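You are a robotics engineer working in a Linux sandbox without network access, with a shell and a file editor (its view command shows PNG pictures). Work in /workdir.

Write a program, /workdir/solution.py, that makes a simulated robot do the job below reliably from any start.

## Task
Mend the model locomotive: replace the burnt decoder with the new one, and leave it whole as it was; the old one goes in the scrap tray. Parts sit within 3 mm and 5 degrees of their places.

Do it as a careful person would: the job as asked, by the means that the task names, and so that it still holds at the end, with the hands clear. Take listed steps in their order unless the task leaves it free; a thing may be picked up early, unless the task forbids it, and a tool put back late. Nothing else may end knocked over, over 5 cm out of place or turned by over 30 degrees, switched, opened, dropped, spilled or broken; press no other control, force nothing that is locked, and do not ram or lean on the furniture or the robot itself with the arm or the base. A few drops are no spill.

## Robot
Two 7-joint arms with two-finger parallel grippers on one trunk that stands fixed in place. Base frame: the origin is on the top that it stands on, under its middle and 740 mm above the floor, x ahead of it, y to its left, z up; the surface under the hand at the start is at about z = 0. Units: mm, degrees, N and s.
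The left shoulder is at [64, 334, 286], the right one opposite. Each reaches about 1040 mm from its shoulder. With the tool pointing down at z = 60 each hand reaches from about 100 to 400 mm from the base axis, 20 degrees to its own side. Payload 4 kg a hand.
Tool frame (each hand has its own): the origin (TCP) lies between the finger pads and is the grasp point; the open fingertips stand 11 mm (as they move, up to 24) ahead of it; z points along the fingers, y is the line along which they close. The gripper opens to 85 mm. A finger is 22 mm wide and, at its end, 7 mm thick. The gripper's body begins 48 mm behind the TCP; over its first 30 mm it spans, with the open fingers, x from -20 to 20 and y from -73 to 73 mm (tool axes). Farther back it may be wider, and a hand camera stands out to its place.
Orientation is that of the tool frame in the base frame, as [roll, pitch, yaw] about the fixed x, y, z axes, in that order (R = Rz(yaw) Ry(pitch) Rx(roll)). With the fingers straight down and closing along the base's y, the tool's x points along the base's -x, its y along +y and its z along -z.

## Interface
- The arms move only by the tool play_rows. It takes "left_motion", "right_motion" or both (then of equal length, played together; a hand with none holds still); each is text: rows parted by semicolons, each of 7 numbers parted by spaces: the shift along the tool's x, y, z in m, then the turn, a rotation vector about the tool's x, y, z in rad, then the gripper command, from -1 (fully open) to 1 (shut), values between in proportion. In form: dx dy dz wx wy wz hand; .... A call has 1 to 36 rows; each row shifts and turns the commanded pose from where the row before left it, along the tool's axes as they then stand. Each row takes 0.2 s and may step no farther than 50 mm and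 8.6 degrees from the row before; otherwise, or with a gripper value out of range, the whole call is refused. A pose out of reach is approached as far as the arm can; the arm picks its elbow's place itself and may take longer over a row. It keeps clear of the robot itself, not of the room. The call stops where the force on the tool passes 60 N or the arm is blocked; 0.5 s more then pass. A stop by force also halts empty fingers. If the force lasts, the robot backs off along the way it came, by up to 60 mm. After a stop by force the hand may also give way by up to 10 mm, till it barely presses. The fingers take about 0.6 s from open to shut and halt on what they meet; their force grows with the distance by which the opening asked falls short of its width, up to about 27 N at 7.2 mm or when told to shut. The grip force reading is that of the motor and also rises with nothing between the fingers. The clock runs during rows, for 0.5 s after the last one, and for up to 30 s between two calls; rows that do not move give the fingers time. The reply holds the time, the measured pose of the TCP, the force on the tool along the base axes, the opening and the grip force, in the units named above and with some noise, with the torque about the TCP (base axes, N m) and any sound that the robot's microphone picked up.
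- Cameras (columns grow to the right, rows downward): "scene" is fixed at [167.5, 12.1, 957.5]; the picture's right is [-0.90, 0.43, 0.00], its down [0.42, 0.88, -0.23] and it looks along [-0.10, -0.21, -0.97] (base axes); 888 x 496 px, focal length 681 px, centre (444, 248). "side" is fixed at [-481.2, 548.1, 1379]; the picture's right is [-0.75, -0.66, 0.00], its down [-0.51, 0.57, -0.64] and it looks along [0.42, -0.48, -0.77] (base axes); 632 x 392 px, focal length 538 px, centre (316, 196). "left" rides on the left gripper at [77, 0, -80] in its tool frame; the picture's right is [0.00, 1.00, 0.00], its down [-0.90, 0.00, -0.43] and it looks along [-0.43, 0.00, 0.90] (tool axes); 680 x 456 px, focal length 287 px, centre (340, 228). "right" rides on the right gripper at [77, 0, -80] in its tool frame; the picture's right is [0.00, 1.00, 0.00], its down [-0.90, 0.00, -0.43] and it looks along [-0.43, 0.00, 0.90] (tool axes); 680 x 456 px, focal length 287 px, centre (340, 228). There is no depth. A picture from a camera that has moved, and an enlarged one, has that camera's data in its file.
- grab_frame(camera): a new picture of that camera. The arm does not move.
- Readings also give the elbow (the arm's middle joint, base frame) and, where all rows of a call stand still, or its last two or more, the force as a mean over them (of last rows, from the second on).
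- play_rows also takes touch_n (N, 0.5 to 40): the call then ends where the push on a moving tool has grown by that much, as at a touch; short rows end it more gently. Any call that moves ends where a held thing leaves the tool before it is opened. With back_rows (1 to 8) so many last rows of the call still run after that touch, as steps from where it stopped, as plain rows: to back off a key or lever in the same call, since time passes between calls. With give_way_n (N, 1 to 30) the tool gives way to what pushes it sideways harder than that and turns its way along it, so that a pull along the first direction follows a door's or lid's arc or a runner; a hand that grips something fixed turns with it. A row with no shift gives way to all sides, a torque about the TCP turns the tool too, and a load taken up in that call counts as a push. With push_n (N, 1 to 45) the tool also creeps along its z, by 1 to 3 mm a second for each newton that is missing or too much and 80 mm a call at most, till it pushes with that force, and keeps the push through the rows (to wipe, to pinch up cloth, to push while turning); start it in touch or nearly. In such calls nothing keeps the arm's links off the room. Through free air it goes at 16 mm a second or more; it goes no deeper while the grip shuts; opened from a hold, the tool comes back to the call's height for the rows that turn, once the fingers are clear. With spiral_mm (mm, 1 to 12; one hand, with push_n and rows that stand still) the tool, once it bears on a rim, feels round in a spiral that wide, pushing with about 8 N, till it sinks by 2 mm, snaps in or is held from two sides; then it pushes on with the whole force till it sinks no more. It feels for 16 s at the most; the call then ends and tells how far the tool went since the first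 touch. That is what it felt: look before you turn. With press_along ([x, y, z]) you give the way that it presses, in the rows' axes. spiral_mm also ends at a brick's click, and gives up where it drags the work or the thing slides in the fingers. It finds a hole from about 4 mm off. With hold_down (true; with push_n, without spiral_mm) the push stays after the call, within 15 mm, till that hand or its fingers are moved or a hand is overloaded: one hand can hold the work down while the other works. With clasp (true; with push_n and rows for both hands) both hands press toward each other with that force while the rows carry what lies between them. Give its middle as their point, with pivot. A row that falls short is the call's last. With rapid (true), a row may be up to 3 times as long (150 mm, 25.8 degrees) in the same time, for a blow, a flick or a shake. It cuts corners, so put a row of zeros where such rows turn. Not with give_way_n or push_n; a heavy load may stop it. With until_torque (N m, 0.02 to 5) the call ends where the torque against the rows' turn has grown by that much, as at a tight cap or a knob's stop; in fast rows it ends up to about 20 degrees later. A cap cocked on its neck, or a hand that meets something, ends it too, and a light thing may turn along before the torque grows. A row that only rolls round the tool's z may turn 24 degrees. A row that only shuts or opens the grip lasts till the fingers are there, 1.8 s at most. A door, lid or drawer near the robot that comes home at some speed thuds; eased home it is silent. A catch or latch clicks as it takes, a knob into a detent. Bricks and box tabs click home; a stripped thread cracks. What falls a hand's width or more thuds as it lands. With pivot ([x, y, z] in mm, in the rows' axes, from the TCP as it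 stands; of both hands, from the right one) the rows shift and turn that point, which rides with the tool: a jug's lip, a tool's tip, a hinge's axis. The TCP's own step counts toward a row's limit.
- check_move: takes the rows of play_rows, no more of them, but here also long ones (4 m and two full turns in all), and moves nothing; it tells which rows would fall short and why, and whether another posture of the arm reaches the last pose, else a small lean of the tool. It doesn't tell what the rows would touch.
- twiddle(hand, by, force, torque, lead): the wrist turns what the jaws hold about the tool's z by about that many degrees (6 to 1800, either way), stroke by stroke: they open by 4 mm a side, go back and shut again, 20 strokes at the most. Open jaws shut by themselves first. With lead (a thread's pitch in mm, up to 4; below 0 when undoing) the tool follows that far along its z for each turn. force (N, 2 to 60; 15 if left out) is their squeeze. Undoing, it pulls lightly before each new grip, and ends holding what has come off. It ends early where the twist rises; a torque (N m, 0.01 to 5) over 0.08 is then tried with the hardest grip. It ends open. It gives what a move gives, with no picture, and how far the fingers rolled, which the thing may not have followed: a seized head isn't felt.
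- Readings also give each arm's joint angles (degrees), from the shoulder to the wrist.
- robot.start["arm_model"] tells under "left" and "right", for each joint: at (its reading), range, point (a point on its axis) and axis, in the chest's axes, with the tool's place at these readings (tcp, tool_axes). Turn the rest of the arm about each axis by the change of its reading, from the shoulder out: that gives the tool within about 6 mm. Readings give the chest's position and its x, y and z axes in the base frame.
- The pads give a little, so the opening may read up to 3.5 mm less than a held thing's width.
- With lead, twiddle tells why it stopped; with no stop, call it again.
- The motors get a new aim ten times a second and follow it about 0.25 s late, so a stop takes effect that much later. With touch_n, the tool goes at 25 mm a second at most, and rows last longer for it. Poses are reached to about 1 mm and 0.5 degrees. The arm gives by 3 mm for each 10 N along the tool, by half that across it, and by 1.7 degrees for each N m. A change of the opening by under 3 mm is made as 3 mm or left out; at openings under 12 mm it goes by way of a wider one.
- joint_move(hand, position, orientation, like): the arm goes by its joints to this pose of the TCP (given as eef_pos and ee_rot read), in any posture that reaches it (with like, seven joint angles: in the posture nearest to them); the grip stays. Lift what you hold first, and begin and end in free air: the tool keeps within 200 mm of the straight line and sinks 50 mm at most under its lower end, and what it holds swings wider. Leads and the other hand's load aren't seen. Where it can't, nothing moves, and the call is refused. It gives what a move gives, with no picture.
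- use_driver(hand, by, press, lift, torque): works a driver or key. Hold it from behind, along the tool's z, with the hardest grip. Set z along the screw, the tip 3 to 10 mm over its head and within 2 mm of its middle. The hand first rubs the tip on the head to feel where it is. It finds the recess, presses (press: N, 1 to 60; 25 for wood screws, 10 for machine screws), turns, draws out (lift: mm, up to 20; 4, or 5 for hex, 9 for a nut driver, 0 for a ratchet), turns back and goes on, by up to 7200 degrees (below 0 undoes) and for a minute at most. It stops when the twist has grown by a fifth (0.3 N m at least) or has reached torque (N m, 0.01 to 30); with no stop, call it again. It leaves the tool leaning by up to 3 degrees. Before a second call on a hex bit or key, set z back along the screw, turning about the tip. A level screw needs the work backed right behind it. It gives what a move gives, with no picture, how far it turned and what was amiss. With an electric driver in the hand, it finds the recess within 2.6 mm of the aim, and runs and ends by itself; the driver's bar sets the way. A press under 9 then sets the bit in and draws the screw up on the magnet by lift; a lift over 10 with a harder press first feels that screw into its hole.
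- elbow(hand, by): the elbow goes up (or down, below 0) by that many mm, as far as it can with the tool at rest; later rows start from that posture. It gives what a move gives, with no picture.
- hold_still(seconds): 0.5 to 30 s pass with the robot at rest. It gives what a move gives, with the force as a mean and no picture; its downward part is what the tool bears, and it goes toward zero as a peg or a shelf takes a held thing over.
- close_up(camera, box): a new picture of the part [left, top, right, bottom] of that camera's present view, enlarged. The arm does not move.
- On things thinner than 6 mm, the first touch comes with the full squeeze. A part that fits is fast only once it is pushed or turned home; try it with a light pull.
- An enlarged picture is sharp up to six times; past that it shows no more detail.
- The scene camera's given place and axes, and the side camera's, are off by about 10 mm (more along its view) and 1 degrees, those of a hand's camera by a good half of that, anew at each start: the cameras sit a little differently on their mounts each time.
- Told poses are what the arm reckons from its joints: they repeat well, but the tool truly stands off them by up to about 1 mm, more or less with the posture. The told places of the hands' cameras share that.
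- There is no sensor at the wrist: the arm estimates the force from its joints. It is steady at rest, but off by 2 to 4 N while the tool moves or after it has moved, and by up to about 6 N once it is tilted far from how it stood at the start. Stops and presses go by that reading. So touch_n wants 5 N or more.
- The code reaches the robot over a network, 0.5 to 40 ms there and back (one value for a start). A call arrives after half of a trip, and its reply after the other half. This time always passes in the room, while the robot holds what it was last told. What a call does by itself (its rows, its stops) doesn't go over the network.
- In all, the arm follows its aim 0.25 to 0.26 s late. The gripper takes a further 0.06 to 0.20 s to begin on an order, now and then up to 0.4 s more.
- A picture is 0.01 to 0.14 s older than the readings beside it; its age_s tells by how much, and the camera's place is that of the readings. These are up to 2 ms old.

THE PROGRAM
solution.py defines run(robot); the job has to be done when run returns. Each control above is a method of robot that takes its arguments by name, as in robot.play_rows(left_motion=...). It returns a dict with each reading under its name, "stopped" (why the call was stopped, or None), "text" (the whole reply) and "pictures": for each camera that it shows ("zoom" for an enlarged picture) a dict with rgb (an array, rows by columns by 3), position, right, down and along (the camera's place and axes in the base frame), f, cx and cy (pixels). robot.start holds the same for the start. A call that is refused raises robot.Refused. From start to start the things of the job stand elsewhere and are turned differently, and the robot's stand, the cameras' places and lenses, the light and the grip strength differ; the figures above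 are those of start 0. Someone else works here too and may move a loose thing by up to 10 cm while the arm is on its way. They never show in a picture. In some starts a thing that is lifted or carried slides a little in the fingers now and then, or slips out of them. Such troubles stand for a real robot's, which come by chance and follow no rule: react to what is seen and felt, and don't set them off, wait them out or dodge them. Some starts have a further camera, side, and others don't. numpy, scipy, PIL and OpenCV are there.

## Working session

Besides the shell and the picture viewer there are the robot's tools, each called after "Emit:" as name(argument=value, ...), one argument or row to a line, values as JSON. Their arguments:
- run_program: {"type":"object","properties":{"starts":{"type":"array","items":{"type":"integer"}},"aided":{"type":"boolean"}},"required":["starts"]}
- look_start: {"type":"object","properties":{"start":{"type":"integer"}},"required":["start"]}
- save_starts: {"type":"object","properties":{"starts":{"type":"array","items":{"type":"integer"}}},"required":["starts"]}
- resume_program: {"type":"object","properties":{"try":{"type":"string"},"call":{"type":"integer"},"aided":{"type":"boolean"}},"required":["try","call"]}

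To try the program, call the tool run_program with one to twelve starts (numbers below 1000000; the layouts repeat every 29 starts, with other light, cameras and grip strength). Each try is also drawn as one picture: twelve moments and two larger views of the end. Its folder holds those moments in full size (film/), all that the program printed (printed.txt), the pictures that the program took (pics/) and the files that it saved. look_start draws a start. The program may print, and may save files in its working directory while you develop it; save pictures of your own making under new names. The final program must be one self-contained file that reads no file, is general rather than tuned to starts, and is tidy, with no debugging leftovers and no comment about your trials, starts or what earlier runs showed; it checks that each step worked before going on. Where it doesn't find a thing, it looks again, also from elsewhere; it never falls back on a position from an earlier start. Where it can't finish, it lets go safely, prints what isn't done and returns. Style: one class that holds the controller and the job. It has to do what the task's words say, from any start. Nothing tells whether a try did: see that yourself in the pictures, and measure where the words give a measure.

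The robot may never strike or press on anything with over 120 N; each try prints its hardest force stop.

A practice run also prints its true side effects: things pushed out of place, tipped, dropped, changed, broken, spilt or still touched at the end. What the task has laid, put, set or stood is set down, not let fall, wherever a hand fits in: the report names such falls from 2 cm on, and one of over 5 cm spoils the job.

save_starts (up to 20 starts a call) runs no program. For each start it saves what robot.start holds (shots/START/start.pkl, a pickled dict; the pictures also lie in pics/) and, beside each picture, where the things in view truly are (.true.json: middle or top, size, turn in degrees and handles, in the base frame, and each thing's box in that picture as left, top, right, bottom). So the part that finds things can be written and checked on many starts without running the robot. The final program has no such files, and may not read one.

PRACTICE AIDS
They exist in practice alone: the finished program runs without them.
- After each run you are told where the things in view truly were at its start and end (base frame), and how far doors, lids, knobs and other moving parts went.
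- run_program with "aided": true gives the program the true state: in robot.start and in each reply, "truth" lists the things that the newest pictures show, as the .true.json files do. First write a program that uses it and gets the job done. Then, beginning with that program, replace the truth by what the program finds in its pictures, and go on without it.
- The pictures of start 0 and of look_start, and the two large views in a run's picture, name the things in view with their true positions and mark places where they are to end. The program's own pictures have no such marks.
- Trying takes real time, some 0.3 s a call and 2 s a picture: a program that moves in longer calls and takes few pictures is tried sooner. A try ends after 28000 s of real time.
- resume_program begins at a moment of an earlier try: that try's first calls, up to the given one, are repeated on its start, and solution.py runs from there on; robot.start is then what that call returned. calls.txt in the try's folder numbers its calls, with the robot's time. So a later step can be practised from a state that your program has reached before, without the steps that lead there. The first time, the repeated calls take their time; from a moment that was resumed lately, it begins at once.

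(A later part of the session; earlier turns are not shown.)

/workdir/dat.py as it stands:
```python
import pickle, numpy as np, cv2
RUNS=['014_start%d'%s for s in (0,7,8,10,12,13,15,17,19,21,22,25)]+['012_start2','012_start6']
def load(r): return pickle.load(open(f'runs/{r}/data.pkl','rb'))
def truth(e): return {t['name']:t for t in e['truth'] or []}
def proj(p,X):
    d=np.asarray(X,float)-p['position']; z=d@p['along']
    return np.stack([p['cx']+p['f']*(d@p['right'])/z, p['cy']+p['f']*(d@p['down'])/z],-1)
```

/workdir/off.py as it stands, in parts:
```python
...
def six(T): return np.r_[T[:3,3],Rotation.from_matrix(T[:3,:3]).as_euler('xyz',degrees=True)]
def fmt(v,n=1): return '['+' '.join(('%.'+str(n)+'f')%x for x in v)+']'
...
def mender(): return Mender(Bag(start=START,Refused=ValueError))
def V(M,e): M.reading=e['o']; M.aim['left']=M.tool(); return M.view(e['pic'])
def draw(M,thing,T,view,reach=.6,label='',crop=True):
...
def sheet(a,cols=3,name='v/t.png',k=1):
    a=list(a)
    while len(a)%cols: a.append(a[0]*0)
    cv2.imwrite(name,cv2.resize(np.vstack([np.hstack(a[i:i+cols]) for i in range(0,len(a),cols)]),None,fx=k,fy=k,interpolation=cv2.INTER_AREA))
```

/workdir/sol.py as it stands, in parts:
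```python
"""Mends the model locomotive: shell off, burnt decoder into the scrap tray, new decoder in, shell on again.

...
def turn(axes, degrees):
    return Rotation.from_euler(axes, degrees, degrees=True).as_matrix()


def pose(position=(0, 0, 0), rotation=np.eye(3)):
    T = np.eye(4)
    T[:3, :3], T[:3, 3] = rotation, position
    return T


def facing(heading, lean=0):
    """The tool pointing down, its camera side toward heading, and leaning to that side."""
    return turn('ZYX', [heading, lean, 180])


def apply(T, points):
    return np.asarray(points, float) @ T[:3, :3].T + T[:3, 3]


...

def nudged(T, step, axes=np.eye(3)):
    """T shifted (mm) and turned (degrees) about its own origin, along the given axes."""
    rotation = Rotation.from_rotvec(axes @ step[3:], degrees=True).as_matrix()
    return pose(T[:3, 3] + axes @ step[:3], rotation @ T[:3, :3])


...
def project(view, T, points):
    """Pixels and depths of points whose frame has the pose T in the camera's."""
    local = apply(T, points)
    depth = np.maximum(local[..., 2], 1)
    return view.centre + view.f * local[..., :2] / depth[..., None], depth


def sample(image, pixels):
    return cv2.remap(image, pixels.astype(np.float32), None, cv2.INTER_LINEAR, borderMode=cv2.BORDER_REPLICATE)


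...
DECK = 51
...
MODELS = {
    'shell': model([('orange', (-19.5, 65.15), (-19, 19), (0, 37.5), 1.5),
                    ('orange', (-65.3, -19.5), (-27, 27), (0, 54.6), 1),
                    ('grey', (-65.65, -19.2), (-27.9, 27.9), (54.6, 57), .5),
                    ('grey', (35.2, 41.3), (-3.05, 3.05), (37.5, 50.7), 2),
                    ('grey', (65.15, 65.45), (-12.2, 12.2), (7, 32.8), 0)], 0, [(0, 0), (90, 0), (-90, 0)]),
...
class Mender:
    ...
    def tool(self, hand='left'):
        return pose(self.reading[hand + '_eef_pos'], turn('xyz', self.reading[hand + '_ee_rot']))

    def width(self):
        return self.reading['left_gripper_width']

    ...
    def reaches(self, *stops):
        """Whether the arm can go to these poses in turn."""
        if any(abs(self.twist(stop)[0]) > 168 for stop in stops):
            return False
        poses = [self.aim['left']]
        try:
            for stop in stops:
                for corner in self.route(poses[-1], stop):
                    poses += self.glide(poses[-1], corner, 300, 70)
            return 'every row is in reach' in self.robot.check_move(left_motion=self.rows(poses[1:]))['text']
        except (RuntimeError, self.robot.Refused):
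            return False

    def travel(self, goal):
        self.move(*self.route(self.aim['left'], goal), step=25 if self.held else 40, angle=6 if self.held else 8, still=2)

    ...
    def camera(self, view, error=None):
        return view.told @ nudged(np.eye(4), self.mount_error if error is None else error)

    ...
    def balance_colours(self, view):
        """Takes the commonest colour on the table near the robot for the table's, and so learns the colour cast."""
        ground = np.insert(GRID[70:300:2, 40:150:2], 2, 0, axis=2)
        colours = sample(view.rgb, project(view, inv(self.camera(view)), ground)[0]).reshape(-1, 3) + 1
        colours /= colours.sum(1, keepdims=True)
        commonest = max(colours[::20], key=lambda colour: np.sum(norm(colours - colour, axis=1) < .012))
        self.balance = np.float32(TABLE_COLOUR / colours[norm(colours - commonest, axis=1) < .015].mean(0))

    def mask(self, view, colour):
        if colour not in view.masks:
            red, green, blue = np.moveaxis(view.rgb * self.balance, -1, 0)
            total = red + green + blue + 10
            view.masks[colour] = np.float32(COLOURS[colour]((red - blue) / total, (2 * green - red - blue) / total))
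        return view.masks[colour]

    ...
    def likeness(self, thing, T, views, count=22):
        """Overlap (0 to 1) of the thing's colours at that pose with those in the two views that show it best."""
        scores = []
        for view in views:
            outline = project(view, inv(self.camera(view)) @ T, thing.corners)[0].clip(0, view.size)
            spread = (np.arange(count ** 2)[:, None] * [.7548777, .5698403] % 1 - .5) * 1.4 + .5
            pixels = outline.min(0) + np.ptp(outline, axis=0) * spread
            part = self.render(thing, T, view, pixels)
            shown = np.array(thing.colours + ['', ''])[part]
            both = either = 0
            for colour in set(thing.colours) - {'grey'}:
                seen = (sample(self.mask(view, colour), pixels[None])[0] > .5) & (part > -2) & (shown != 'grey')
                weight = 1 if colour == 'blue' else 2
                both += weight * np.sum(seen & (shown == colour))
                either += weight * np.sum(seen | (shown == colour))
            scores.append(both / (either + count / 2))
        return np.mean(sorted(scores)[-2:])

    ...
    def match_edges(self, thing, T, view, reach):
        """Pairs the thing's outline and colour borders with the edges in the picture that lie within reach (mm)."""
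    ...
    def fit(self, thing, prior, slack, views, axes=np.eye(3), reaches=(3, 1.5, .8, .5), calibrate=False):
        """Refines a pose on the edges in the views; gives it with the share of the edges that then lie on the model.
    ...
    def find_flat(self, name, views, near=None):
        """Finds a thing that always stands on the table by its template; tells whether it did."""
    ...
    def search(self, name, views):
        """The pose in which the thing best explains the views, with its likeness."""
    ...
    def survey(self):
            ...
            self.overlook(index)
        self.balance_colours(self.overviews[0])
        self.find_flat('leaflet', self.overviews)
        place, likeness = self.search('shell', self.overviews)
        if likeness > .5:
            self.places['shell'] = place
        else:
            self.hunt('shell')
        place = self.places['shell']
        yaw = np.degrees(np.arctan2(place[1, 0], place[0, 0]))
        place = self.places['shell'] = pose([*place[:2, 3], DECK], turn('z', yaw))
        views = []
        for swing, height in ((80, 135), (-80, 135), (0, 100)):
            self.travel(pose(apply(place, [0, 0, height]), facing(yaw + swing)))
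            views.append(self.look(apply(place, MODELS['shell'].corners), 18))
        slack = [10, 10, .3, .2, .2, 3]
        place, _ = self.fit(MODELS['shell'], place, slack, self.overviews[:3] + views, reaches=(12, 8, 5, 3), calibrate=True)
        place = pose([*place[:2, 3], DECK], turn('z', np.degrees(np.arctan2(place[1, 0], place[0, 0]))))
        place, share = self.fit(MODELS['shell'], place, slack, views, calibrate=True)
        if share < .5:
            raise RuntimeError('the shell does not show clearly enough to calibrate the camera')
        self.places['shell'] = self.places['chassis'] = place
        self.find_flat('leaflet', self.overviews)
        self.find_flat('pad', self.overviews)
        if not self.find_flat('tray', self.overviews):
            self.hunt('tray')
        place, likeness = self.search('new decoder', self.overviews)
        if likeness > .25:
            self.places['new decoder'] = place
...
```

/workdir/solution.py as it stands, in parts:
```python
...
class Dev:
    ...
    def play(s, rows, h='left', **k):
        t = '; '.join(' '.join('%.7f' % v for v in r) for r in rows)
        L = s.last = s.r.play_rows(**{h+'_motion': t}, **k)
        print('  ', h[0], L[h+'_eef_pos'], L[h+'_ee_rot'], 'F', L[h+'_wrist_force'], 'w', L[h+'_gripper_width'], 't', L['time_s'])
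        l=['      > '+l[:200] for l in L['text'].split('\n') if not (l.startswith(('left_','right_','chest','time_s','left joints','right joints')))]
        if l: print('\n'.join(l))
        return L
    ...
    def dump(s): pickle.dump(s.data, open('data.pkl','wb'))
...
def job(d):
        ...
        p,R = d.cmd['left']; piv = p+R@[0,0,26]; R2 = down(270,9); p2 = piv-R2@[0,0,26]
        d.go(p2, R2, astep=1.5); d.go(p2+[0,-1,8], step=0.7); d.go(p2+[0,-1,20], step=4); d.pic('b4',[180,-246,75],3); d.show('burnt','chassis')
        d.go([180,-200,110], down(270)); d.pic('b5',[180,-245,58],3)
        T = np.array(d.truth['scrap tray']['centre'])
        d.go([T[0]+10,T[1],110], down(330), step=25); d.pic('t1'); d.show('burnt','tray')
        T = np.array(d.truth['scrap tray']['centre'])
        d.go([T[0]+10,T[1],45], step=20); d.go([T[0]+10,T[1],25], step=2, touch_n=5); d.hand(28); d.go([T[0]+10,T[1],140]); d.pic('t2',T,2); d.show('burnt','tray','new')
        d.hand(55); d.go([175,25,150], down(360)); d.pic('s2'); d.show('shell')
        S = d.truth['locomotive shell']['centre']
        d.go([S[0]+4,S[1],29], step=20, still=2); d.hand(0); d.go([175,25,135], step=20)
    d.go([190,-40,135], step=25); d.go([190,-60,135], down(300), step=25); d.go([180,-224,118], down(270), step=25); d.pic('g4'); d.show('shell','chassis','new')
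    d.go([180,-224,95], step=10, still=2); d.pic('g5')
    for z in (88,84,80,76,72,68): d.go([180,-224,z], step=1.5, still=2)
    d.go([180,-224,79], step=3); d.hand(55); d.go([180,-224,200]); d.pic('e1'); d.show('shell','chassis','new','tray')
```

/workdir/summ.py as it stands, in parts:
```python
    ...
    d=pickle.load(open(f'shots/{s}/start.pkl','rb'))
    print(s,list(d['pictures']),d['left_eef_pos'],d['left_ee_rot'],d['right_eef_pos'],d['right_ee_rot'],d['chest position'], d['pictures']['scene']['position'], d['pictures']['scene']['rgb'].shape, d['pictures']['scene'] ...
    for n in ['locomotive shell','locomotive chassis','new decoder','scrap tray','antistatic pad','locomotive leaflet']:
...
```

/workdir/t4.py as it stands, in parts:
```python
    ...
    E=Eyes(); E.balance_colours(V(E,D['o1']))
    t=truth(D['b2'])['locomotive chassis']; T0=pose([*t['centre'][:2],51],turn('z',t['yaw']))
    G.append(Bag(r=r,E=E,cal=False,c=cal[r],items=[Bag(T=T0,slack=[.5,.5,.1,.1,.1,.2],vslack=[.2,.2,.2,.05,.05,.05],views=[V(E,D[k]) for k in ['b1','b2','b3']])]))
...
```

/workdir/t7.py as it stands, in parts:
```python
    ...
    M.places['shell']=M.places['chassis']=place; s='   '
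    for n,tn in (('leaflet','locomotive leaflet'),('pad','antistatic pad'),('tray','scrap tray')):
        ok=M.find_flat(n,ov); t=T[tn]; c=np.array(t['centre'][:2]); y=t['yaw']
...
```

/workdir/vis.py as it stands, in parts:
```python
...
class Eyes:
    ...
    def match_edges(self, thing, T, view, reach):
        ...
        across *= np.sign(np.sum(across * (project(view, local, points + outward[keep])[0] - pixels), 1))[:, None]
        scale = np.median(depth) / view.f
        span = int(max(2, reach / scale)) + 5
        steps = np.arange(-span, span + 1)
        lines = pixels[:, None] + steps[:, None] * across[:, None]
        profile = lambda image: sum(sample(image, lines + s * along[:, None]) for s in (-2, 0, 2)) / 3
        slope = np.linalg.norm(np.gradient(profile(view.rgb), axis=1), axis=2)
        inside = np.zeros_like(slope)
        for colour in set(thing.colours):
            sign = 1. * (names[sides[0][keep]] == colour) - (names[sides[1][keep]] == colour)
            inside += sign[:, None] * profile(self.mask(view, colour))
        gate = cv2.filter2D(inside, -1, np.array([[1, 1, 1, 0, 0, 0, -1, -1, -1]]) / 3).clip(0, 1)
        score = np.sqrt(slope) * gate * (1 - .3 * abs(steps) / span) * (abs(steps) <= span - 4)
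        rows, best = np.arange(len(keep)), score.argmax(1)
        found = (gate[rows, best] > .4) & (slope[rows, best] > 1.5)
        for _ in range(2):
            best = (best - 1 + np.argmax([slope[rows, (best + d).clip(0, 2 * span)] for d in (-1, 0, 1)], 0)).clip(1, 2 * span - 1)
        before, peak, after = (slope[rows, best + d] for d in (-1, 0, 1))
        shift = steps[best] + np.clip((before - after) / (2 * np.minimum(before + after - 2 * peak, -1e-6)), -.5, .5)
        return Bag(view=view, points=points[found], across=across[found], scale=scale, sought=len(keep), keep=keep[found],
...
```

View /workdir/v/t.png

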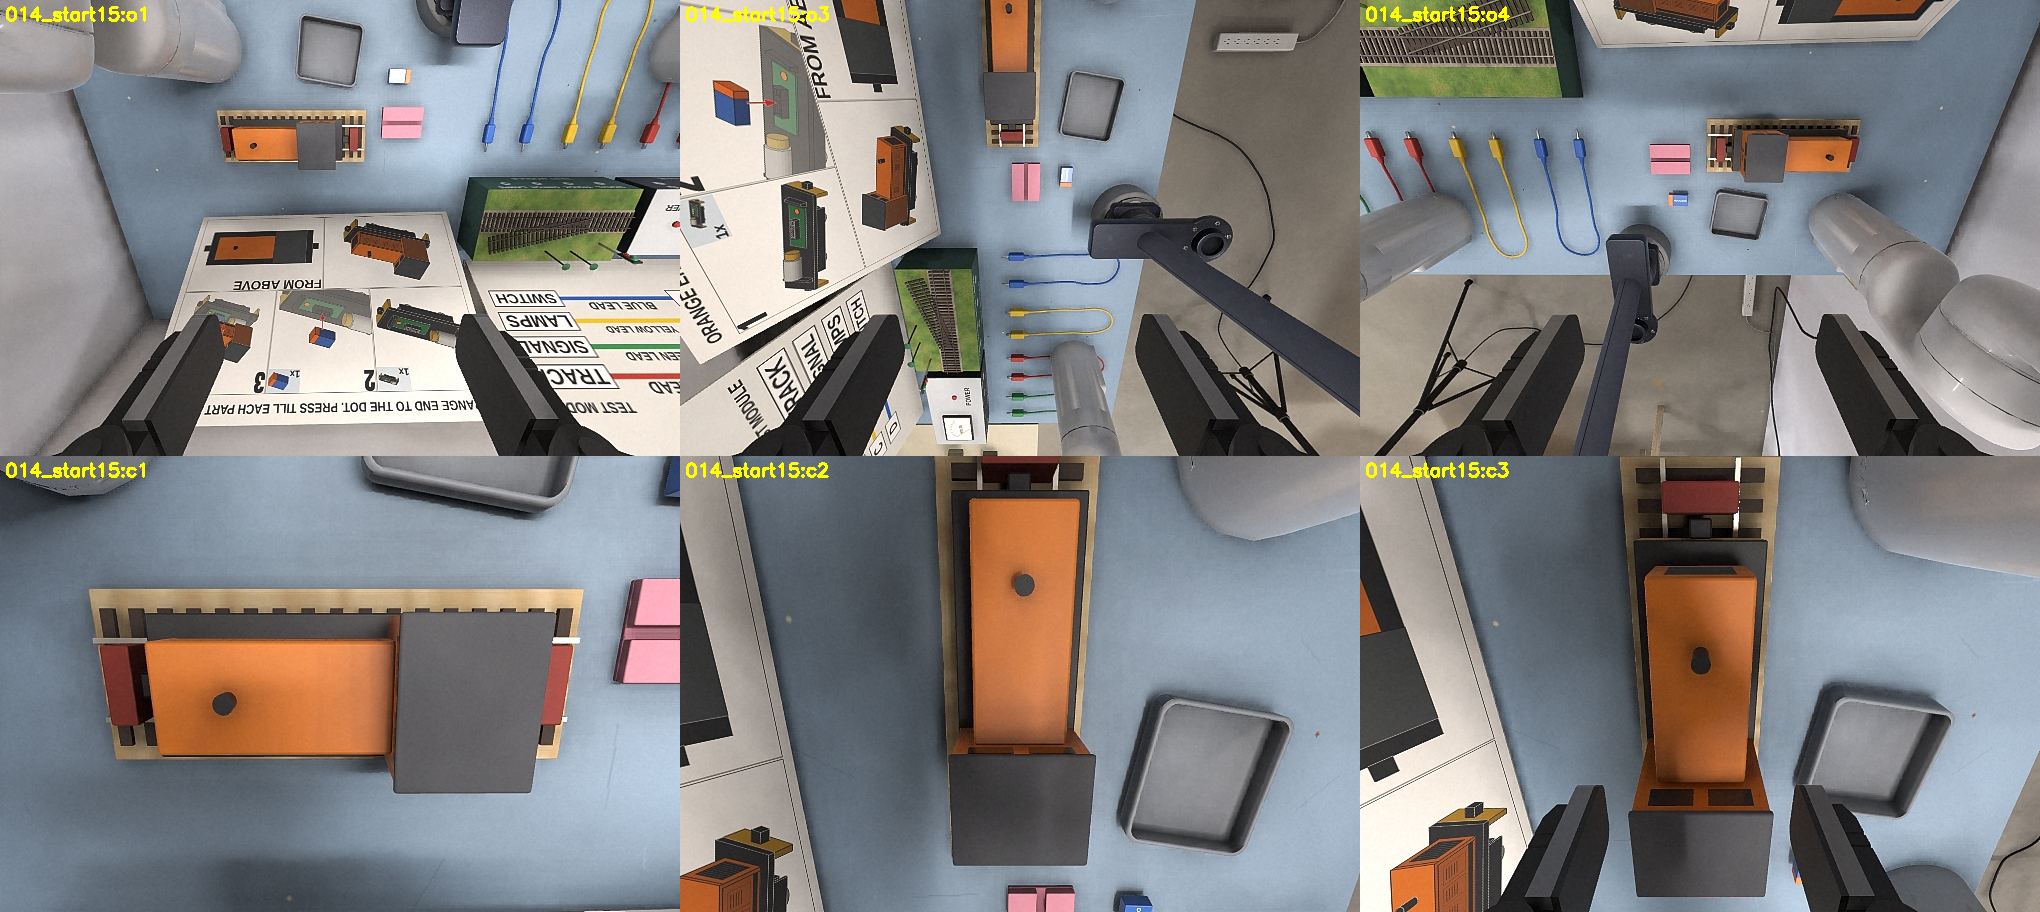

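```bash
cd /workdir && python - <<'E'
s=open('sol.py').read()
s=s.replace("""            for colour in set(thing.colours) - {'grey'}:
                seen = (sample(self.mask(view, colour), pixels[None])[0] > .5) & (part > -2) & (shown != 'grey')
                weight = 1 if colour == 'blue' else 2
""","""            for colour in set(thing.colours):
                seen = (sample(self.mask(view, colour), pixels[None])[0] > .5) & (part > -2) & ((shown == 'grey') == (colour == 'grey'))
                weight = 1 if colour in ('blue', 'grey') else 2
""")
open('sol.py','w').write(s)
E
sed -i "s/+\['012_start2','012_start6'\]//" dat.py
cat > t8.py <<'E'
from off import *
cal=pickle.load(open('cal.pkl','rb'))
for r in RUNS:
    t0=time.time(); D=load(r); M=mender(); T=truth(D['o1']); ov=M.overviews=[V(M,D[k]) for k in ('o1','o3','o4')]
    M.balance_colours(ov[0]); M.find_flat('leaflet',ov)
    place,lk=M.search('shell',ov); print(r,'shell',fmt(six(place)),'%.2f'%lk,'t%.1f'%(time.time()-t0),end='')
    views=[V(M,D[k]) for k in ('c1','c2','c3')]; slack=[10,10,.3,.2,.2,3]
    for i,(vs,re) in enumerate([(ov+views,(12,8,5,3)),(ov+views,(8,5,3,1.5)),(views+ov[2:],(3,1.5,.8,.5)),(views+ov[2:],(3,1.5,.8,.5))]):
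        place,share=M.fit(MODELS['shell'],pose([*place[:2,3],DECK],turn('z',six(place)[5])),slack,vs,reaches=re,calibrate=True)
        print(' %.2f'%share,end='')
    print('   cal',fmt(six(place)),fmt(M.mount_error-cal.get(r,0),2))
E
timeout 550 python t8.py
```

```text
014_start0 shell [179.2 -227.0 42.9 0.7 -4.5 -90.8] 0.82 t7.8 0.87 0.88 0.91 0.91   cal [179.7 -220.2 51.0 0.1 -0.1 -90.1] [0.43 -0.23 -0.18 -0.03 -0.11 -0.05]
014_start7 shell [177.5 -229.2 33.1 -0.0 -2.0 -89.4] 0.83 t7.9 0.86 0.85 0.89 0.89   cal [179.7 -219.7 51.0 0.1 -0.2 -89.9] [-0.51 -0.33 -0.18 -0.03 0.12 0.06]
014_start8 shell [177.0 -226.4 48.8 1.5 -1.8 -90.2] 0.84 t7.9 0.89 0.89 0.92 0.92   cal [179.8 -220.6 51.0 0.0 -0.1 -89.9] [-0.47 -0.38 -0.34 -0.03 0.07 0.01]
014_start10 shell [187.3 -212.3 45.1 0.5 0.1 -89.9] 0.78 t7.0 0.83 0.83 0.90 0.90   cal [179.7 -219.8 51.0 0.0 -0.2 -90.5] [-0.26 1.31 0.11 0.40 -0.09 0.64]
014_start12 shell [178.0 -230.2 15.1 -2.7 -3.0 -89.8] 0.79 t7.7 0.80 0.79 0.79 0.79   cal [178.1 -220.3 51.0 0.1 -0.0 -88.7] [-1.85 -0.55 -0.87 0.01 0.81 -0.87]
014_start13 shell [180.9 -223.3 47.3 1.0 -2.1 -89.7] 0.83 t8.9 0.90 0.90 0.94 0.94   cal [179.3 -219.6 51.0 0.1 -0.0 -89.8] [-0.41 -0.61 -0.05 -0.09 0.11 -0.06]
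014_start15 shell [181.7 -212.7 90.6 -0.6 2.0 -91.3] 0.81 t7.3 0.88 0.86 0.92 0.92   cal [180.6 -221.0 51.0 0.0 -0.1 -90.0] [0.14 -0.40 -0.15 -0.07 -0.08 -0.05]
014_start17 shell [184.5 -213.9 53.3 -0.6 0.7 -90.7] 0.79 t7.8 0.82 0.83 0.86 0.86   cal [181.8 -219.3 51.0 0.1 -0.1 -90.4] [0.33 1.03 -0.65 0.25 -0.21 0.29]
014_start19 shell [180.0 -236.6 27.2 0.7 -8.1 -92.1] 0.81 t7.1 0.85 0.85 0.89 0.89   cal [179.7 -219.8 51.0 0.1 -0.0 -90.3] [0.35 0.15 0.27 0.07 -0.11 0.22]
014_start21 shell [183.6 -215.2 63.7 -0.1 6.9 -90.3] 0.81 t7.8 0.86 0.87 0.89 0.89   cal [180.1 -219.3 51.0 0.1 -0.0 -89.9] [-0.00 -0.09 -0.06 -0.03 -0.01 -0.05]
014_start22 shell [179.3 -225.9 40.7 1.9 -2.1 -90.6] 0.84 t7.9 0.88 0.88 0.93 0.93   cal [179.1 -221.7 51.0 0.0 -0.2 -90.3] [0.54 0.16 -0.34 0.15 -0.21 0.24]
014_start25 shell [179.0 -224.7 43.1 3.2 -1.0 -91.2] 0.84 t7.1 0.88 0.89 0.91 0.91   cal [180.1 -220.1 51.0 0.0 -0.2 -90.7] [0.78 0.97 -0.21 0.26 -0.34 0.51]
```

```bash
cd /workdir && cat > t9.py <<'E'
from off import *
cal=pickle.load(open('cal.pkl','rb'))
r=sys.argv[1]
D=load(r); M=mender(); T=truth(D['o1']); ov=M.overviews=[V(M,D[k]) for k in ('o1','o3','o4')]
M.balance_colours(ov[0]); place=pose([178,-230,51],turn('z',-90))
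views=[V(M,D[k]) for k in ('c1','c2','c3')]; slack=[10,10,.3,.2,.2,3]
for i,(vs,re) in enumerate([(ov+views,(12,8,5,3)),(ov+views,(8,5,3,1.5)),(views+ov[2:],(3,1.5,.8,.5)),(views+ov[2:],(3,1.5,.8,.5))]):
    place,share=M.fit(MODELS['shell'],pose([*place[:2,3],DECK],turn('z',six(place)[5])),slack,vs,reaches=re,calibrate=True)
    print(' %.2f'%share,fmt(six(place)),fmt(M.mount_error,2))
print(fmt(cal[r],2))
sheet([draw(M,MODELS['shell'],place,v) for v in ov+views])
E
python t9.py 014_start12
```

```text
 0.80 [178.1 -220.3 51.0 0.1 -0.3 -89.8] [4.27 4.04 -0.31 -0.12 -0.14 0.07]
 0.79 [178.1 -220.2 51.0 0.1 -0.2 -89.7] [4.06 4.35 -0.50 -0.07 -0.07 -0.01]
 0.79 [178.1 -220.3 51.0 0.1 -0.0 -88.7] [1.33 3.89 -0.74 -0.19 0.89 -0.60]
 0.79 [178.1 -220.3 51.0 0.1 -0.0 -88.7] [1.32 3.88 -0.73 -0.19 0.89 -0.60]
[3.17 4.43 0.13 -0.20 0.08 0.26]
```

View /workdir/v/t.png

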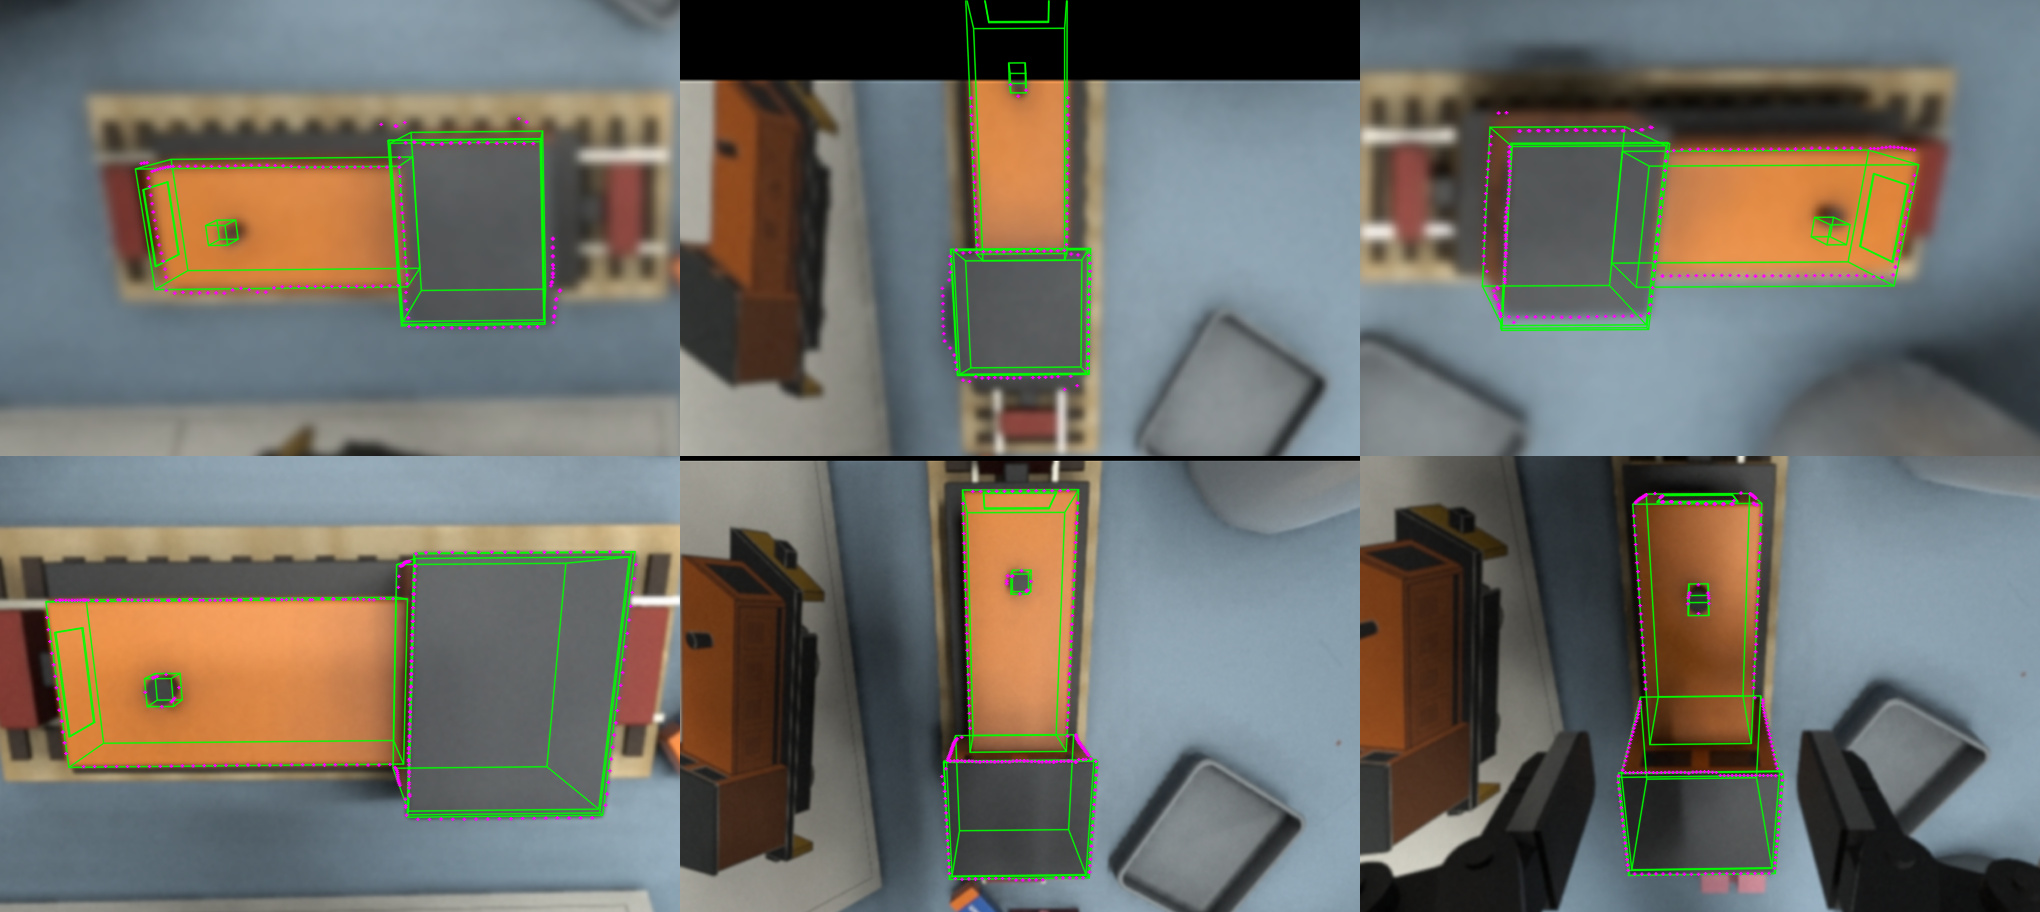

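```bash
cd /workdir && python - <<'E'
s=open('sol.py').read()
old=s[s.index("        place = self.places['shell']\n        yaw = np.degrees"):s.index("        if share < .5:\n            raise RuntimeError('the shell does not show")]
new='''        place = self.places['shell'] = level(self.places['shell'], DECK)
        views = self.overviews[-3:]
        for spot, swing in (([45, 0, 135], 80), ([-45, 0, 135], -80), ([0, 0, 100], 0)):
            self.travel(place @ pose(spot, facing(swing)))
            views.append(self.look(apply(place, MODELS['shell'].corners), 18))
        for reaches in ((12, 8, 5, 3), (3, 1.5, .8, .5)):
            place, share = self.fit(MODELS['shell'], level(place, DECK), [10, 10, .3, .2, .2, 3], views, reaches=reaches, calibrate=True)
'''
s=s.replace(old,new)
s=s.replace('''def nudged(T''','''def level(T, height):
    return pose([*T[:2, 3], height], turn('z', np.degrees(np.arctan2(T[1, 0], T[0, 0]))))


def nudged(T''')
open('sol.py','w').write(s)
E
cat > tail.py <<'E'


# ---- development logging (not part of the final program)
import pickle as _pk, time as _tm, traceback as _tb, os as _os
_LOG = []
def _six(T): return np.r_[T[:3,3],Rotation.from_matrix(T[:3,:3]).as_euler('xyz',degrees=True)]
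def _f(v,n=1): return '['+' '.join(('%.'+str(n)+'f')%x for x in v)+']'
def _log(s): _LOG.append(s)
class _Proxy:
    def __init__(s, r): s.r=r; s.start=r.start; s.Refused=r.Refused; s.n=0; s.truth={}; s.checks=0; s.t=0
    def __getattr__(s, name):
        f=getattr(s.r,name)
        def call(**k):
            s.n+=1
            try: o=f(**k)
            except s.Refused as e:
                _log('%3d   %s REFUSED %s'%(s.n,name,str(e)[:200])); raise
            for t in o.get('truth') or []: s.truth[t['name']]=t
            extra=' | '.join(l[:160] for l in o['text'].split('\n') if l and not l.startswith(('left_','right_','chest','time_s','left joints','right joints')))
            if name=='check_move':
                s.checks+=1
                if 'every row is in reach' not in extra: _log('%3d   check %s'%(s.n,extra[:170]))
            elif 'left_eef_pos' in o:
                s.t=o['time_s']; rows=k.get('left_motion','').count(';')+1
                _log('%3d   t%.0f %s%d %s %s F%s w%.1f %s %s'%(s.n,s.t,name[0],rows,_f(o['left_eef_pos']),_f(o['left_ee_rot']),_f(o['left_wrist_force']),o['left_gripper_width'],'T%g'%k['touch_n'] if 'touch_n' in k else '',extra))
            return o
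        return call
def _draw(M,thing,T,view,label):
    im=np.ascontiguousarray(view.rgb[:,:,::-1].clip(0,255).astype(np.uint8))
    local=inv(M.camera(view))@T; allp=project(view,local,thing.corners)[0]
    lo,hi=allp.min(0).clip(0,view.size),allp.max(0).clip(0,view.size); c=(lo+hi)/2; k=max(680/view.size[0],min(4,(np.array([680,456])/(hi-lo+100)).min())); o=c-np.array([680,456])/k/2
    im=cv2.warpAffine(im,np.array([[k,0,-o[0]*k],[0,k,-o[1]*k]],float),(680,456),flags=cv2.INTER_CUBIC)
    P=lambda u:tuple(int(round(a*8)) for a in np.clip((u-o)*k,-3000,3000))
    for b in allp.reshape(-1,8,2):
        for i in range(8):
            for j in (1,2,4):
                if not i&j: cv2.line(im,P(b[i]),P(b[i|j]),(0,255,0),1,cv2.LINE_AA,3)
    m=M.match_edges(thing,T,view,.6)
    if m:
        for p in m.pixels: cv2.circle(im,P(p),9,(255,0,255),-1,cv2.LINE_AA,3)
    cv2.putText(im,label,(5,20),0,.6,(0,255,255),2); return im
_TN={'shell':'locomotive shell','chassis':'locomotive chassis','new decoder':'new decoder','burnt decoder':'burnt decoder','tray':'scrap tray','pad':'antistatic pad','leaflet':'locomotive leaflet'}
class _Dev(Mender):
    def __init__(s,robot):
        s.all=[]; s.ov=[]; s.events=[]; super().__init__(robot)
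    def view(s,p):
        v=super().view(p); v.raw=p['rgb']; return v
    def look(s,*a,**k):
        v=super().look(*a,**k); v.id=len(s.all); s.all.append(v); v.truth=dict(s.robot.truth); v.call=s.robot.n; return v
    def tr(s,name):
        t=s.robot.truth.get(_TN[name])
        return ' truth %s y%s t%s'%(t['centre'],t['yaw'],t['tilt']) if t else ''
    def note(s,what,name,T,views,extra=''):
        n=len(s.events); s.events.append(dict(what=what,name=name,T=T,views=[v.id for v in views],mount=s.mount_error.copy(),places=dict(s.places),held=s.held and dict(vars(s.held))))
        _log('E%d %s %s %s v%s %s%s'%(n,what,name,_f(_six(T)) if T is not None else None,[v.id for v in views],extra,s.tr(name)))
        if T is not None and name in MODELS:
            for v in views[-2:]: s.ov.append(('%02d_%d'%(n,v.id),cv2.imencode('.jpg',_draw(s,MODELS[name],T,v,'E%d %s %s v%d'%(n,what,name,v.id)))[1].tobytes()))
    def fit(s,*a,**k):
        r=super().fit(*a,**k); s.share=r[1]; s.fitted=r[0]
        if k.get('calibrate'): s.note('cal','shell',r[0],a[3],'share %.2f mount %s'%(r[1],_f(s.mount_error,2)))
        return r
    def search(s,name,views,*a,**k):
        t=_tm.process_time(); r=super().search(name,views,*a,**k); s.note('search',name,r[0],views,'like %.2f cpu %.0f'%(r[1],_tm.process_time()-t)); return r
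    def find_flat(s,name,views,*a,**k):
        r=super().find_flat(name,views,*a,**k); s.note('flat',name,s.places.get(name),views,str(r)); return r
    def track(s,name,*a,**k):
        try: return super().track(name,*a,**k)
        finally: s.note('track',name,s.fitted,s.all[-1:],'share %.2f'%s.share)
    def track_chassis(s,views,*a,**k):
        try: return super().track_chassis(views,*a,**k)
        finally: s.note('board','chassis',s.fitted,views,'share %.2f'%s.share)
    def check_grip(s,*a,**k):
        n=s.held.name
        try: return super().check_grip(*a,**k)
        finally:
            if s.held: s.note('grip',n,s.tool()@s.held.grip,s.all[-1:],'share %.2f in hand %s'%(s.share,_f(_six(s.held.grip@pose(rotation=facing(0))))))
_print=print
def print(*a): _print(*a); _log('## '+' '.join(map(str,a)))
def run(robot):
    P=_Proxy(robot); M=_Dev(P); t0=_tm.time()
    try: M.run()
    except Exception: print(_tb.format_exc()[-1200:])
    _print('calls',P.n,'checks',P.checks,'pics',len(M.all),'sim',round(P.t),'real',round(_tm.time()-t0),'cpu',round(_tm.process_time()))
    open('log.txt','w').write('\n'.join(_LOG)+'\n')
    _pk.dump(dict(views=[{k:(cv2.imencode('.png',x)[1].tobytes() if k=='raw' else x) for k,x in vars(v).items() if k not in('rgb','masks')} for v in M.all],events=M.events,ov=dict(M.ov),balance=M.balance),open('dev.pkl','wb'))
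E
cat > mk.sh <<'E'
#!/bin/sh
cd /workdir && cat sol.py tail.py > solution.py && python -c "import solution" && echo built
E
chmod +x mk.sh; ./mk.sh
cat > ov.py <<'E'
# ov.py run cols ev ev ... (events; vN = raw view N)
import cv2,numpy as np,sys,pickle,glob
r=glob.glob('runs/'+sys.argv[1])[0]; D=pickle.load(open(r+'/dev.pkl','rb')); cols=int(sys.argv[2]); a=[]
for e in sys.argv[3:]:
    if e[0]=='v':
        im=cv2.imdecode(np.frombuffer(D['views'][int(e[1:])]['raw'],np.uint8),1)[:,:,::-1]; im=cv2.resize(im,(680,456),interpolation=cv2.INTER_AREA); cv2.putText(im,e,(5,20),0,.6,(0,255,255),2); a.append(im)
    elif e[0]=='f':
        im=cv2.imread(sorted(glob.glob(r+'/film/*'))[int(e[1:])]); a.append(cv2.resize(im,(680,456),interpolation=cv2.INTER_AREA))
    else: a+=[cv2.imdecode(np.frombuffer(b,np.uint8),1) for k,b in D['ov'].items() if int(k.split('_')[0])==int(e)]
while len(a)%cols: a.append(a[0]*0)
im=np.vstack([np.hstack(a[i:i+cols]) for i in range(0,len(a),cols)]); k=min(1,1500/im.shape[1])
cv2.imwrite('v/t.png',cv2.resize(im,None,fx=k,fy=k,interpolation=cv2.INTER_AREA))
E
df -h /workdir | tail -1; du -sh runs
```

```text
built
/dev/vda        252G  2.3G   79G   3% /
755M	runs
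```

Emit:
run_program(
  starts=[8],
  aided=true,
)

```text
start 8: the program ran to its end; ended at 66 s after 80 calls; force stops 0; side effects: lc shell is still touched; picture: runs/015_start8/film.png
truly, at the start (base frame, mm): new decoder middle [245.0, -342.0, 10.0], turned -95.0 degrees; locomotive shell middle [180.0, -220.0, 79.0], turned -90.0 degrees; scrap top [72.0, -115.0, 4.0], turned 13.0 degrees; locomotive leaflet middle [418.0, -267.0, 133.0], turned -86.0 degrees; locomotive chassis middle [180.0, -220.0, 46.0], turned -90.0 degrees; wiring chart middle [469.0, 295.0, 145.0], turned -90.0 degrees; scrap tray middle [72.0, -115.0, 11.0], turned 13.0 degrees; antistatic pad middle [160.0, -55.0, 6.0], turned -90.0 degrees
truly, at the end (base frame, mm): new decoder middle [245.0, -342.0, 10.0], turned -95.0 degrees; locomotive shell middle [181.0, -220.0, 191.0], turned -90.0 degrees; burnt decoder middle [181.0, -240.0, 64.0], turned -90.0 degrees; scrap top [72.0, -115.0, 4.0], turned 13.0 degrees; locomotive chassis middle [181.0, -220.0, 46.0], turned -90.0 degrees; scrap tray middle [72.0, -115.0, 11.0], turned 13.0 degrees; antistatic pad middle [160.0, -55.0, 6.0], turned -90.0 degrees; locomotive leaflet middle [418.0, -267.0, 133.0], turned -86.0 degrees; blue plug middle [179.0, 80.0, 7.0], turned -90.0 degrees; blue lead middle [65.0, 109.0, 3.0]; blue plug middle [179.0, 138.0, 7.0], turned -90.0 degrees
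Done: finding the things
Setback in taking the shell off: there is no room for the shell
Setback in taking the shell off: there is no room for the shell
Setback in taking the shell off: there is no room for the shell
Not done: taking the shell off; putting the burnt decoder in the scrap tray; plugging the new decoder in; putting the shell back on
calls 80 checks 43 pics 9 sim 66 real 148 cpu 19
```

```bash
cd /workdir && cut -c1-230 runs/015_start8/log.txt | head -70; python ov.py 015_start8 3 3 6 9 10 11
```

```text
  1   t2 p1 [459.4 -10.2 382.3] [-180.0 0.0 179.9] F[0.0 -0.1 0.4] w85.2  
  2   t3 e1 [459.4 -10.3 382.3] [-180.0 0.0 179.9] F[0.0 0.0 0.4] w85.2  right hand out of reach, approached as far as the arm can: row 1
  3   t4 p1 [459.4 -10.2 382.2] [-180.0 0.0 179.9] F[0.0 0.0 0.4] w55.2  
  4   t6 p10 [200.3 -150.0 400.2] [-180.0 0.0 179.9] F[-0.8 0.7 0.8] w55.2  
  6   t9 p14 [169.9 -150.0 380.0] [179.9 0.1 -89.8] F[0.6 0.8 -0.5] w55.2  
  8   t13 p14 [170.2 -100.7 379.4] [179.8 0.0 -0.1] F[0.5 -1.0 1.7] w55.2  
E0 flat leaflet [320.0 -280.0 0.0 0.0 26.8 5.0] v[0, 1, 2] True truth [418.0, -267.0, 133.0] y-86.0 t0
E1 search shell [176.9 -226.4 47.9 0.9 -1.6 -90.5] v[0, 1, 2] like 0.84 cpu 4 truth [180.0, -220.0, 79.0] y-90.0 t0
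 10   t22 p9 [176.2 -271.8 185.3] [-179.9 -0.1 -10.3] F[0.0 0.0 0.4] w55.2  
 12   t27 p23 [177.5 -181.5 186.3] [-180.0 0.0 -170.6] F[0.5 -1.1 0.2] w55.2  
 14   t30 p13 [176.9 -227.0 150.7] [-179.9 0.0 -90.6] F[0.6 0.0 0.6] w55.2  
E2 cal shell [179.9 -220.4 51.0 -0.0 0.1 -90.0] v[0, 1, 2, 3, 4, 5] share 0.88 mount [-0.53 3.31 4.95 0.08 -0.45 -0.27] truth [180.0, -220.0, 79.0] y-90.0 t0
E3 cal shell [179.9 -220.4 51.0 -0.1 0.1 -89.9] v[0, 1, 2, 3, 4, 5] share 0.88 mount [-0.56 3.28 4.95 0.08 -0.44 -0.28] truth [180.0, -220.0, 79.0] y-90.0 t0
E4 flat leaflet [324.0 -282.0 0.0 0.0 26.8 5.0] v[0, 1, 2] True truth [418.0, -267.0, 133.0] y-86.0 t0
E5 flat pad [160.0 -56.0 0.0 0.0 0.0 92.0] v[0, 1, 2] True truth [160.0, -55.0, 6.0] y-90.0 t0
E6 flat tray [70.0 -116.0 0.0 0.0 0.0 12.0] v[0, 1, 2] True truth [72.0, -115.0, 11.0] y13.0 t0
E7 search new decoder [245.7 -343.0 10.0 1.5 -2.1 -94.3] v[0, 1, 2] like 0.67 cpu 3 truth [245.0, -342.0, 10.0] y-95.0 t0
## Done: finding the things
 17   t39 p1 [177.0 -226.9 150.7] [-179.9 0.0 -90.6] F[0.5 0.0 0.6] w55.2  
 18   t40 p4 [179.9 -223.6 129.1] [-179.9 0.0 -90.1] F[-0.5 0.1 0.4] w55.2  
E8 track shell [180.1 -220.7 51.1 -0.0 -0.0 -89.9] v[6] share 0.95 truth [180.0, -220.0, 79.0] y-90.0 t0
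 20   t42 p3 [179.9 -223.7 129.3] [-179.9 0.0 -90.1] F[-0.6 0.1 0.4] w55.2  
 21   t43 p3 [180.7 -224.2 130.7] [-179.9 0.0 -89.6] F[-0.8 -0.9 0.6] w55.2  
 22   t44 p3 [180.1 -223.5 130.6] [179.8 -0.2 -90.1] F[-0.8 -0.2 0.8] w55.2  
 23   t45 p3 [180.0 -223.5 130.7] [179.8 -0.2 -90.1] F[-0.8 -0.2 0.8] w55.2  
 24   t48 p15 [180.0 -223.4 79.9] [-179.9 0.2 -90.0] F[1.1 -1.4 0.3] w55.2 T7 
E9 track shell [180.2 -220.8 51.0 -0.1 0.0 -89.9] v[7] share 0.89 truth [180.0, -220.0, 79.0] y-90.0 t0
 26   t50 p3 [180.1 -223.4 80.0] [-179.9 0.2 -90.0] F[1.1 -1.4 0.3] w55.2  
 27   t51 p3 [180.3 -224.0 78.5] [179.9 0.0 -89.7] F[0.0 -0.7 -0.3] w55.2  
 28   t52 p3 [180.1 -224.4 79.4] [179.9 0.0 -89.7] F[0.5 -0.7 -0.2] w55.2  
 29   t53 p3 [179.8 -223.2 78.8] [179.9 0.0 -90.2] F[0.0 -1.3 0.5] w55.2  
 30   t54 p1 [180.0 -223.0 78.7] [179.9 0.1 -90.2] F[-1.0 1.4 0.2] w38.0  
 31   t56 p7 [180.5 -223.2 87.3] [179.8 0.0 -90.2] F[1.1 0.1 -1.4] w38.0  heard: pop
 32   t58 p8 [180.6 -223.5 143.2] [179.8 0.0 -90.2] F[1.3 -0.4 -0.3] w38.0  
E10 grip shell [181.2 -221.0 115.5 -0.1 0.3 -90.0] v[8] share 0.93 in hand [-2.5 -0.7 27.7 0.1 -0.3 -0.2] truth [181.0, -220.0, 144.0] y-90.0 t0
 34   check left hand would fall short: row 2, 3, 4 (row 2: the arm would meet the other arm; short by 46.0 mm and 30.0 degrees; no clear posture reaches the last pose from
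 35   check left hand would fall short: row 2, 3, 4 (row 2: the arm would meet the other arm; short by 48.0 mm and 24.0 degrees; no clear posture reaches the last pose from
 36   check left hand would fall short: row 3, 4 (row 3: the arm would meet the other arm; short by 70.0 mm and 45.0 degrees; no clear posture reaches the last pose from he
 37   check left hand would fall short: row 2, 3, 4 (row 2: the arm would meet the other arm; short by 11.0 mm and 6.0 degrees; no clear posture reaches the last pose from 
 38   check left hand would fall short: row 2, 3, 4 (row 2: the arm would meet the other arm; short by 11.0 mm and 9.0 degrees; no clear posture reaches the last pose from 
 39   check left hand would fall short: row 2, 3, 4 (row 2: the arm would meet the other arm; short by 51.0 mm and 36.0 degrees; another posture of the arm reaches the last
 40   check left hand would fall short: row 2, 3, 4 (row 2: the arm would meet the other arm; short by 3.0 mm and 2.0 degrees; no clear posture reaches the last pose from h
 41   check left hand would fall short: row 2, 3, 4 (row 2: the arm would meet the other arm; short by 45.0 mm and 23.0 degrees; no clear posture reaches the last pose from
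 42   check left hand would fall short: row 2, 3, 4 (row 2: the arm would meet the other arm; short by 49.0 mm and 30.0 degrees; no clear posture reaches the last pose from
 43   check left hand would fall short: row 2, 3, 4 (row 2: the arm would meet the other arm; short by 12.0 mm and 7.0 degrees; no clear posture reaches the last pose from 
 44   check left hand would fall short: row 2, 3, 4 (row 2: the arm would meet the other arm; short by 6.0 mm and 5.0 degrees; no clear posture reaches the last pose from h
 45   check left hand would fall short: row 2, 3, 4 (row 2: the arm would meet the other arm; short by 20.0 mm and 9.0 degrees; no clear posture reaches the last pose from 
 46   check left hand would fall short: row 2, 3 (row 2: the arm would meet the other arm; short by 120.0 mm and 42.0 degrees; no clear posture reaches the last pose from h
 47   check left hand would fall short: row 2, 3, 4 (row 2: the arm would meet the other arm; short by 20.0 mm and 13.0 degrees; no clear posture reaches the last pose from
## Setback in taking the shell off: there is no room for the shell
 48   t60 p2 [180.5 -223.4 143.1] [179.8 0.0 -90.2] F[1.3 -0.4 -0.3] w38.0  
 49   t61 p1 [180.5 -223.2 150.4] [179.8 0.0 -90.2] F[1.2 -0.2 -0.9] w38.0  
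 50   check left hand would fall short: row 2, 3, 4 (row 2: the arm would meet the other arm; short by 46.0 mm and 30.0 degrees; no clear posture reaches the last pose from
 51   check left hand would fall short: row 2, 3, 4 (row 2: the arm would meet the other arm; short by 48.0 mm and 24.0 degrees; no clear posture reaches the last pose from
 52   check left hand would fall short: row 3, 4 (row 3: the arm would meet the other arm; short by 72.0 mm and 46.0 degrees; no clear posture reaches the last pose from he
 53   check left hand would fall short: row 2, 3, 4 (row 2: the arm would meet the other arm; short by 11.0 mm and 6.0 degrees; no clear posture reaches the last pose from 
 54   check left hand would fall short: row 2, 3, 4 (row 2: the arm would meet the other arm; short by 11.0 mm and 9.0 degrees; no clear posture reaches the last pose from 
 55   check left hand would fall short: row 2, 3, 4 (row 2: the arm would meet the other arm; short by 51.0 mm and 36.0 degrees; another posture of the arm reaches the last
 56   check left hand would fall short: row 2, 3, 4 (row 2: the arm would meet the other arm; short by 3.0 mm and 2.0 degrees; no clear posture reaches the last pose from h
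 57   check left hand would fall short: row 2, 3, 4 (row 2: the arm would meet the other arm; short by 44.0 mm and 23.0 degrees; no clear posture reaches the last pose from
 58   check left hand would fall short: row 2, 3, 4 (row 2: the arm would meet the other arm; short by 50.0 mm and 30.0 degrees; no clear posture reaches the last pose from
 59   check left hand would fall short: row 2, 3, 4 (row 2: the arm would meet the other arm; short by 11.0 mm and 7.0 degrees; no clear posture reaches the last pose from 
 60   check left hand would fall short: row 2, 3, 4 (row 2: the arm would meet the other arm; short by 6.0 mm and 5.0 degrees; no clear posture reaches the last pose from h
 61   check left hand would fall short: row 2, 3, 4 (row 2: the arm would meet the other arm; short by 20.0 mm and 9.0 degrees; no clear posture reaches the last pose from 
 62   check left hand would fall short: row 2, 3 (row 2: the arm would meet the other arm; short by 122.0 mm and 42.0 degrees; no clear posture reaches the last pose from h
 63   check left hand would fall short: row 2, 3, 4 (row 2: the arm would meet the other arm; short by 21.0 mm and 14.0 degrees; no clear posture reaches the last pose from
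## Setback in taking the shell off: there is no room for the shell
 64   t63 p2 [180.5 -223.2 150.4] [179.8 0.0 -90.2] F[1.3 -0.2 -0.9] w38.0  
 65   check left hand would fall short: row 2, 3, 4 (row 2: the arm would meet the other arm; short by 46.0 mm and 30.0 degrees; no clear posture reaches the last pose from
 66   check left hand would fall short: row 2, 3, 4 (row 2: the arm would meet the other arm; short by 48.0 mm and 24.0 degrees; no clear posture reaches the last pose from
```

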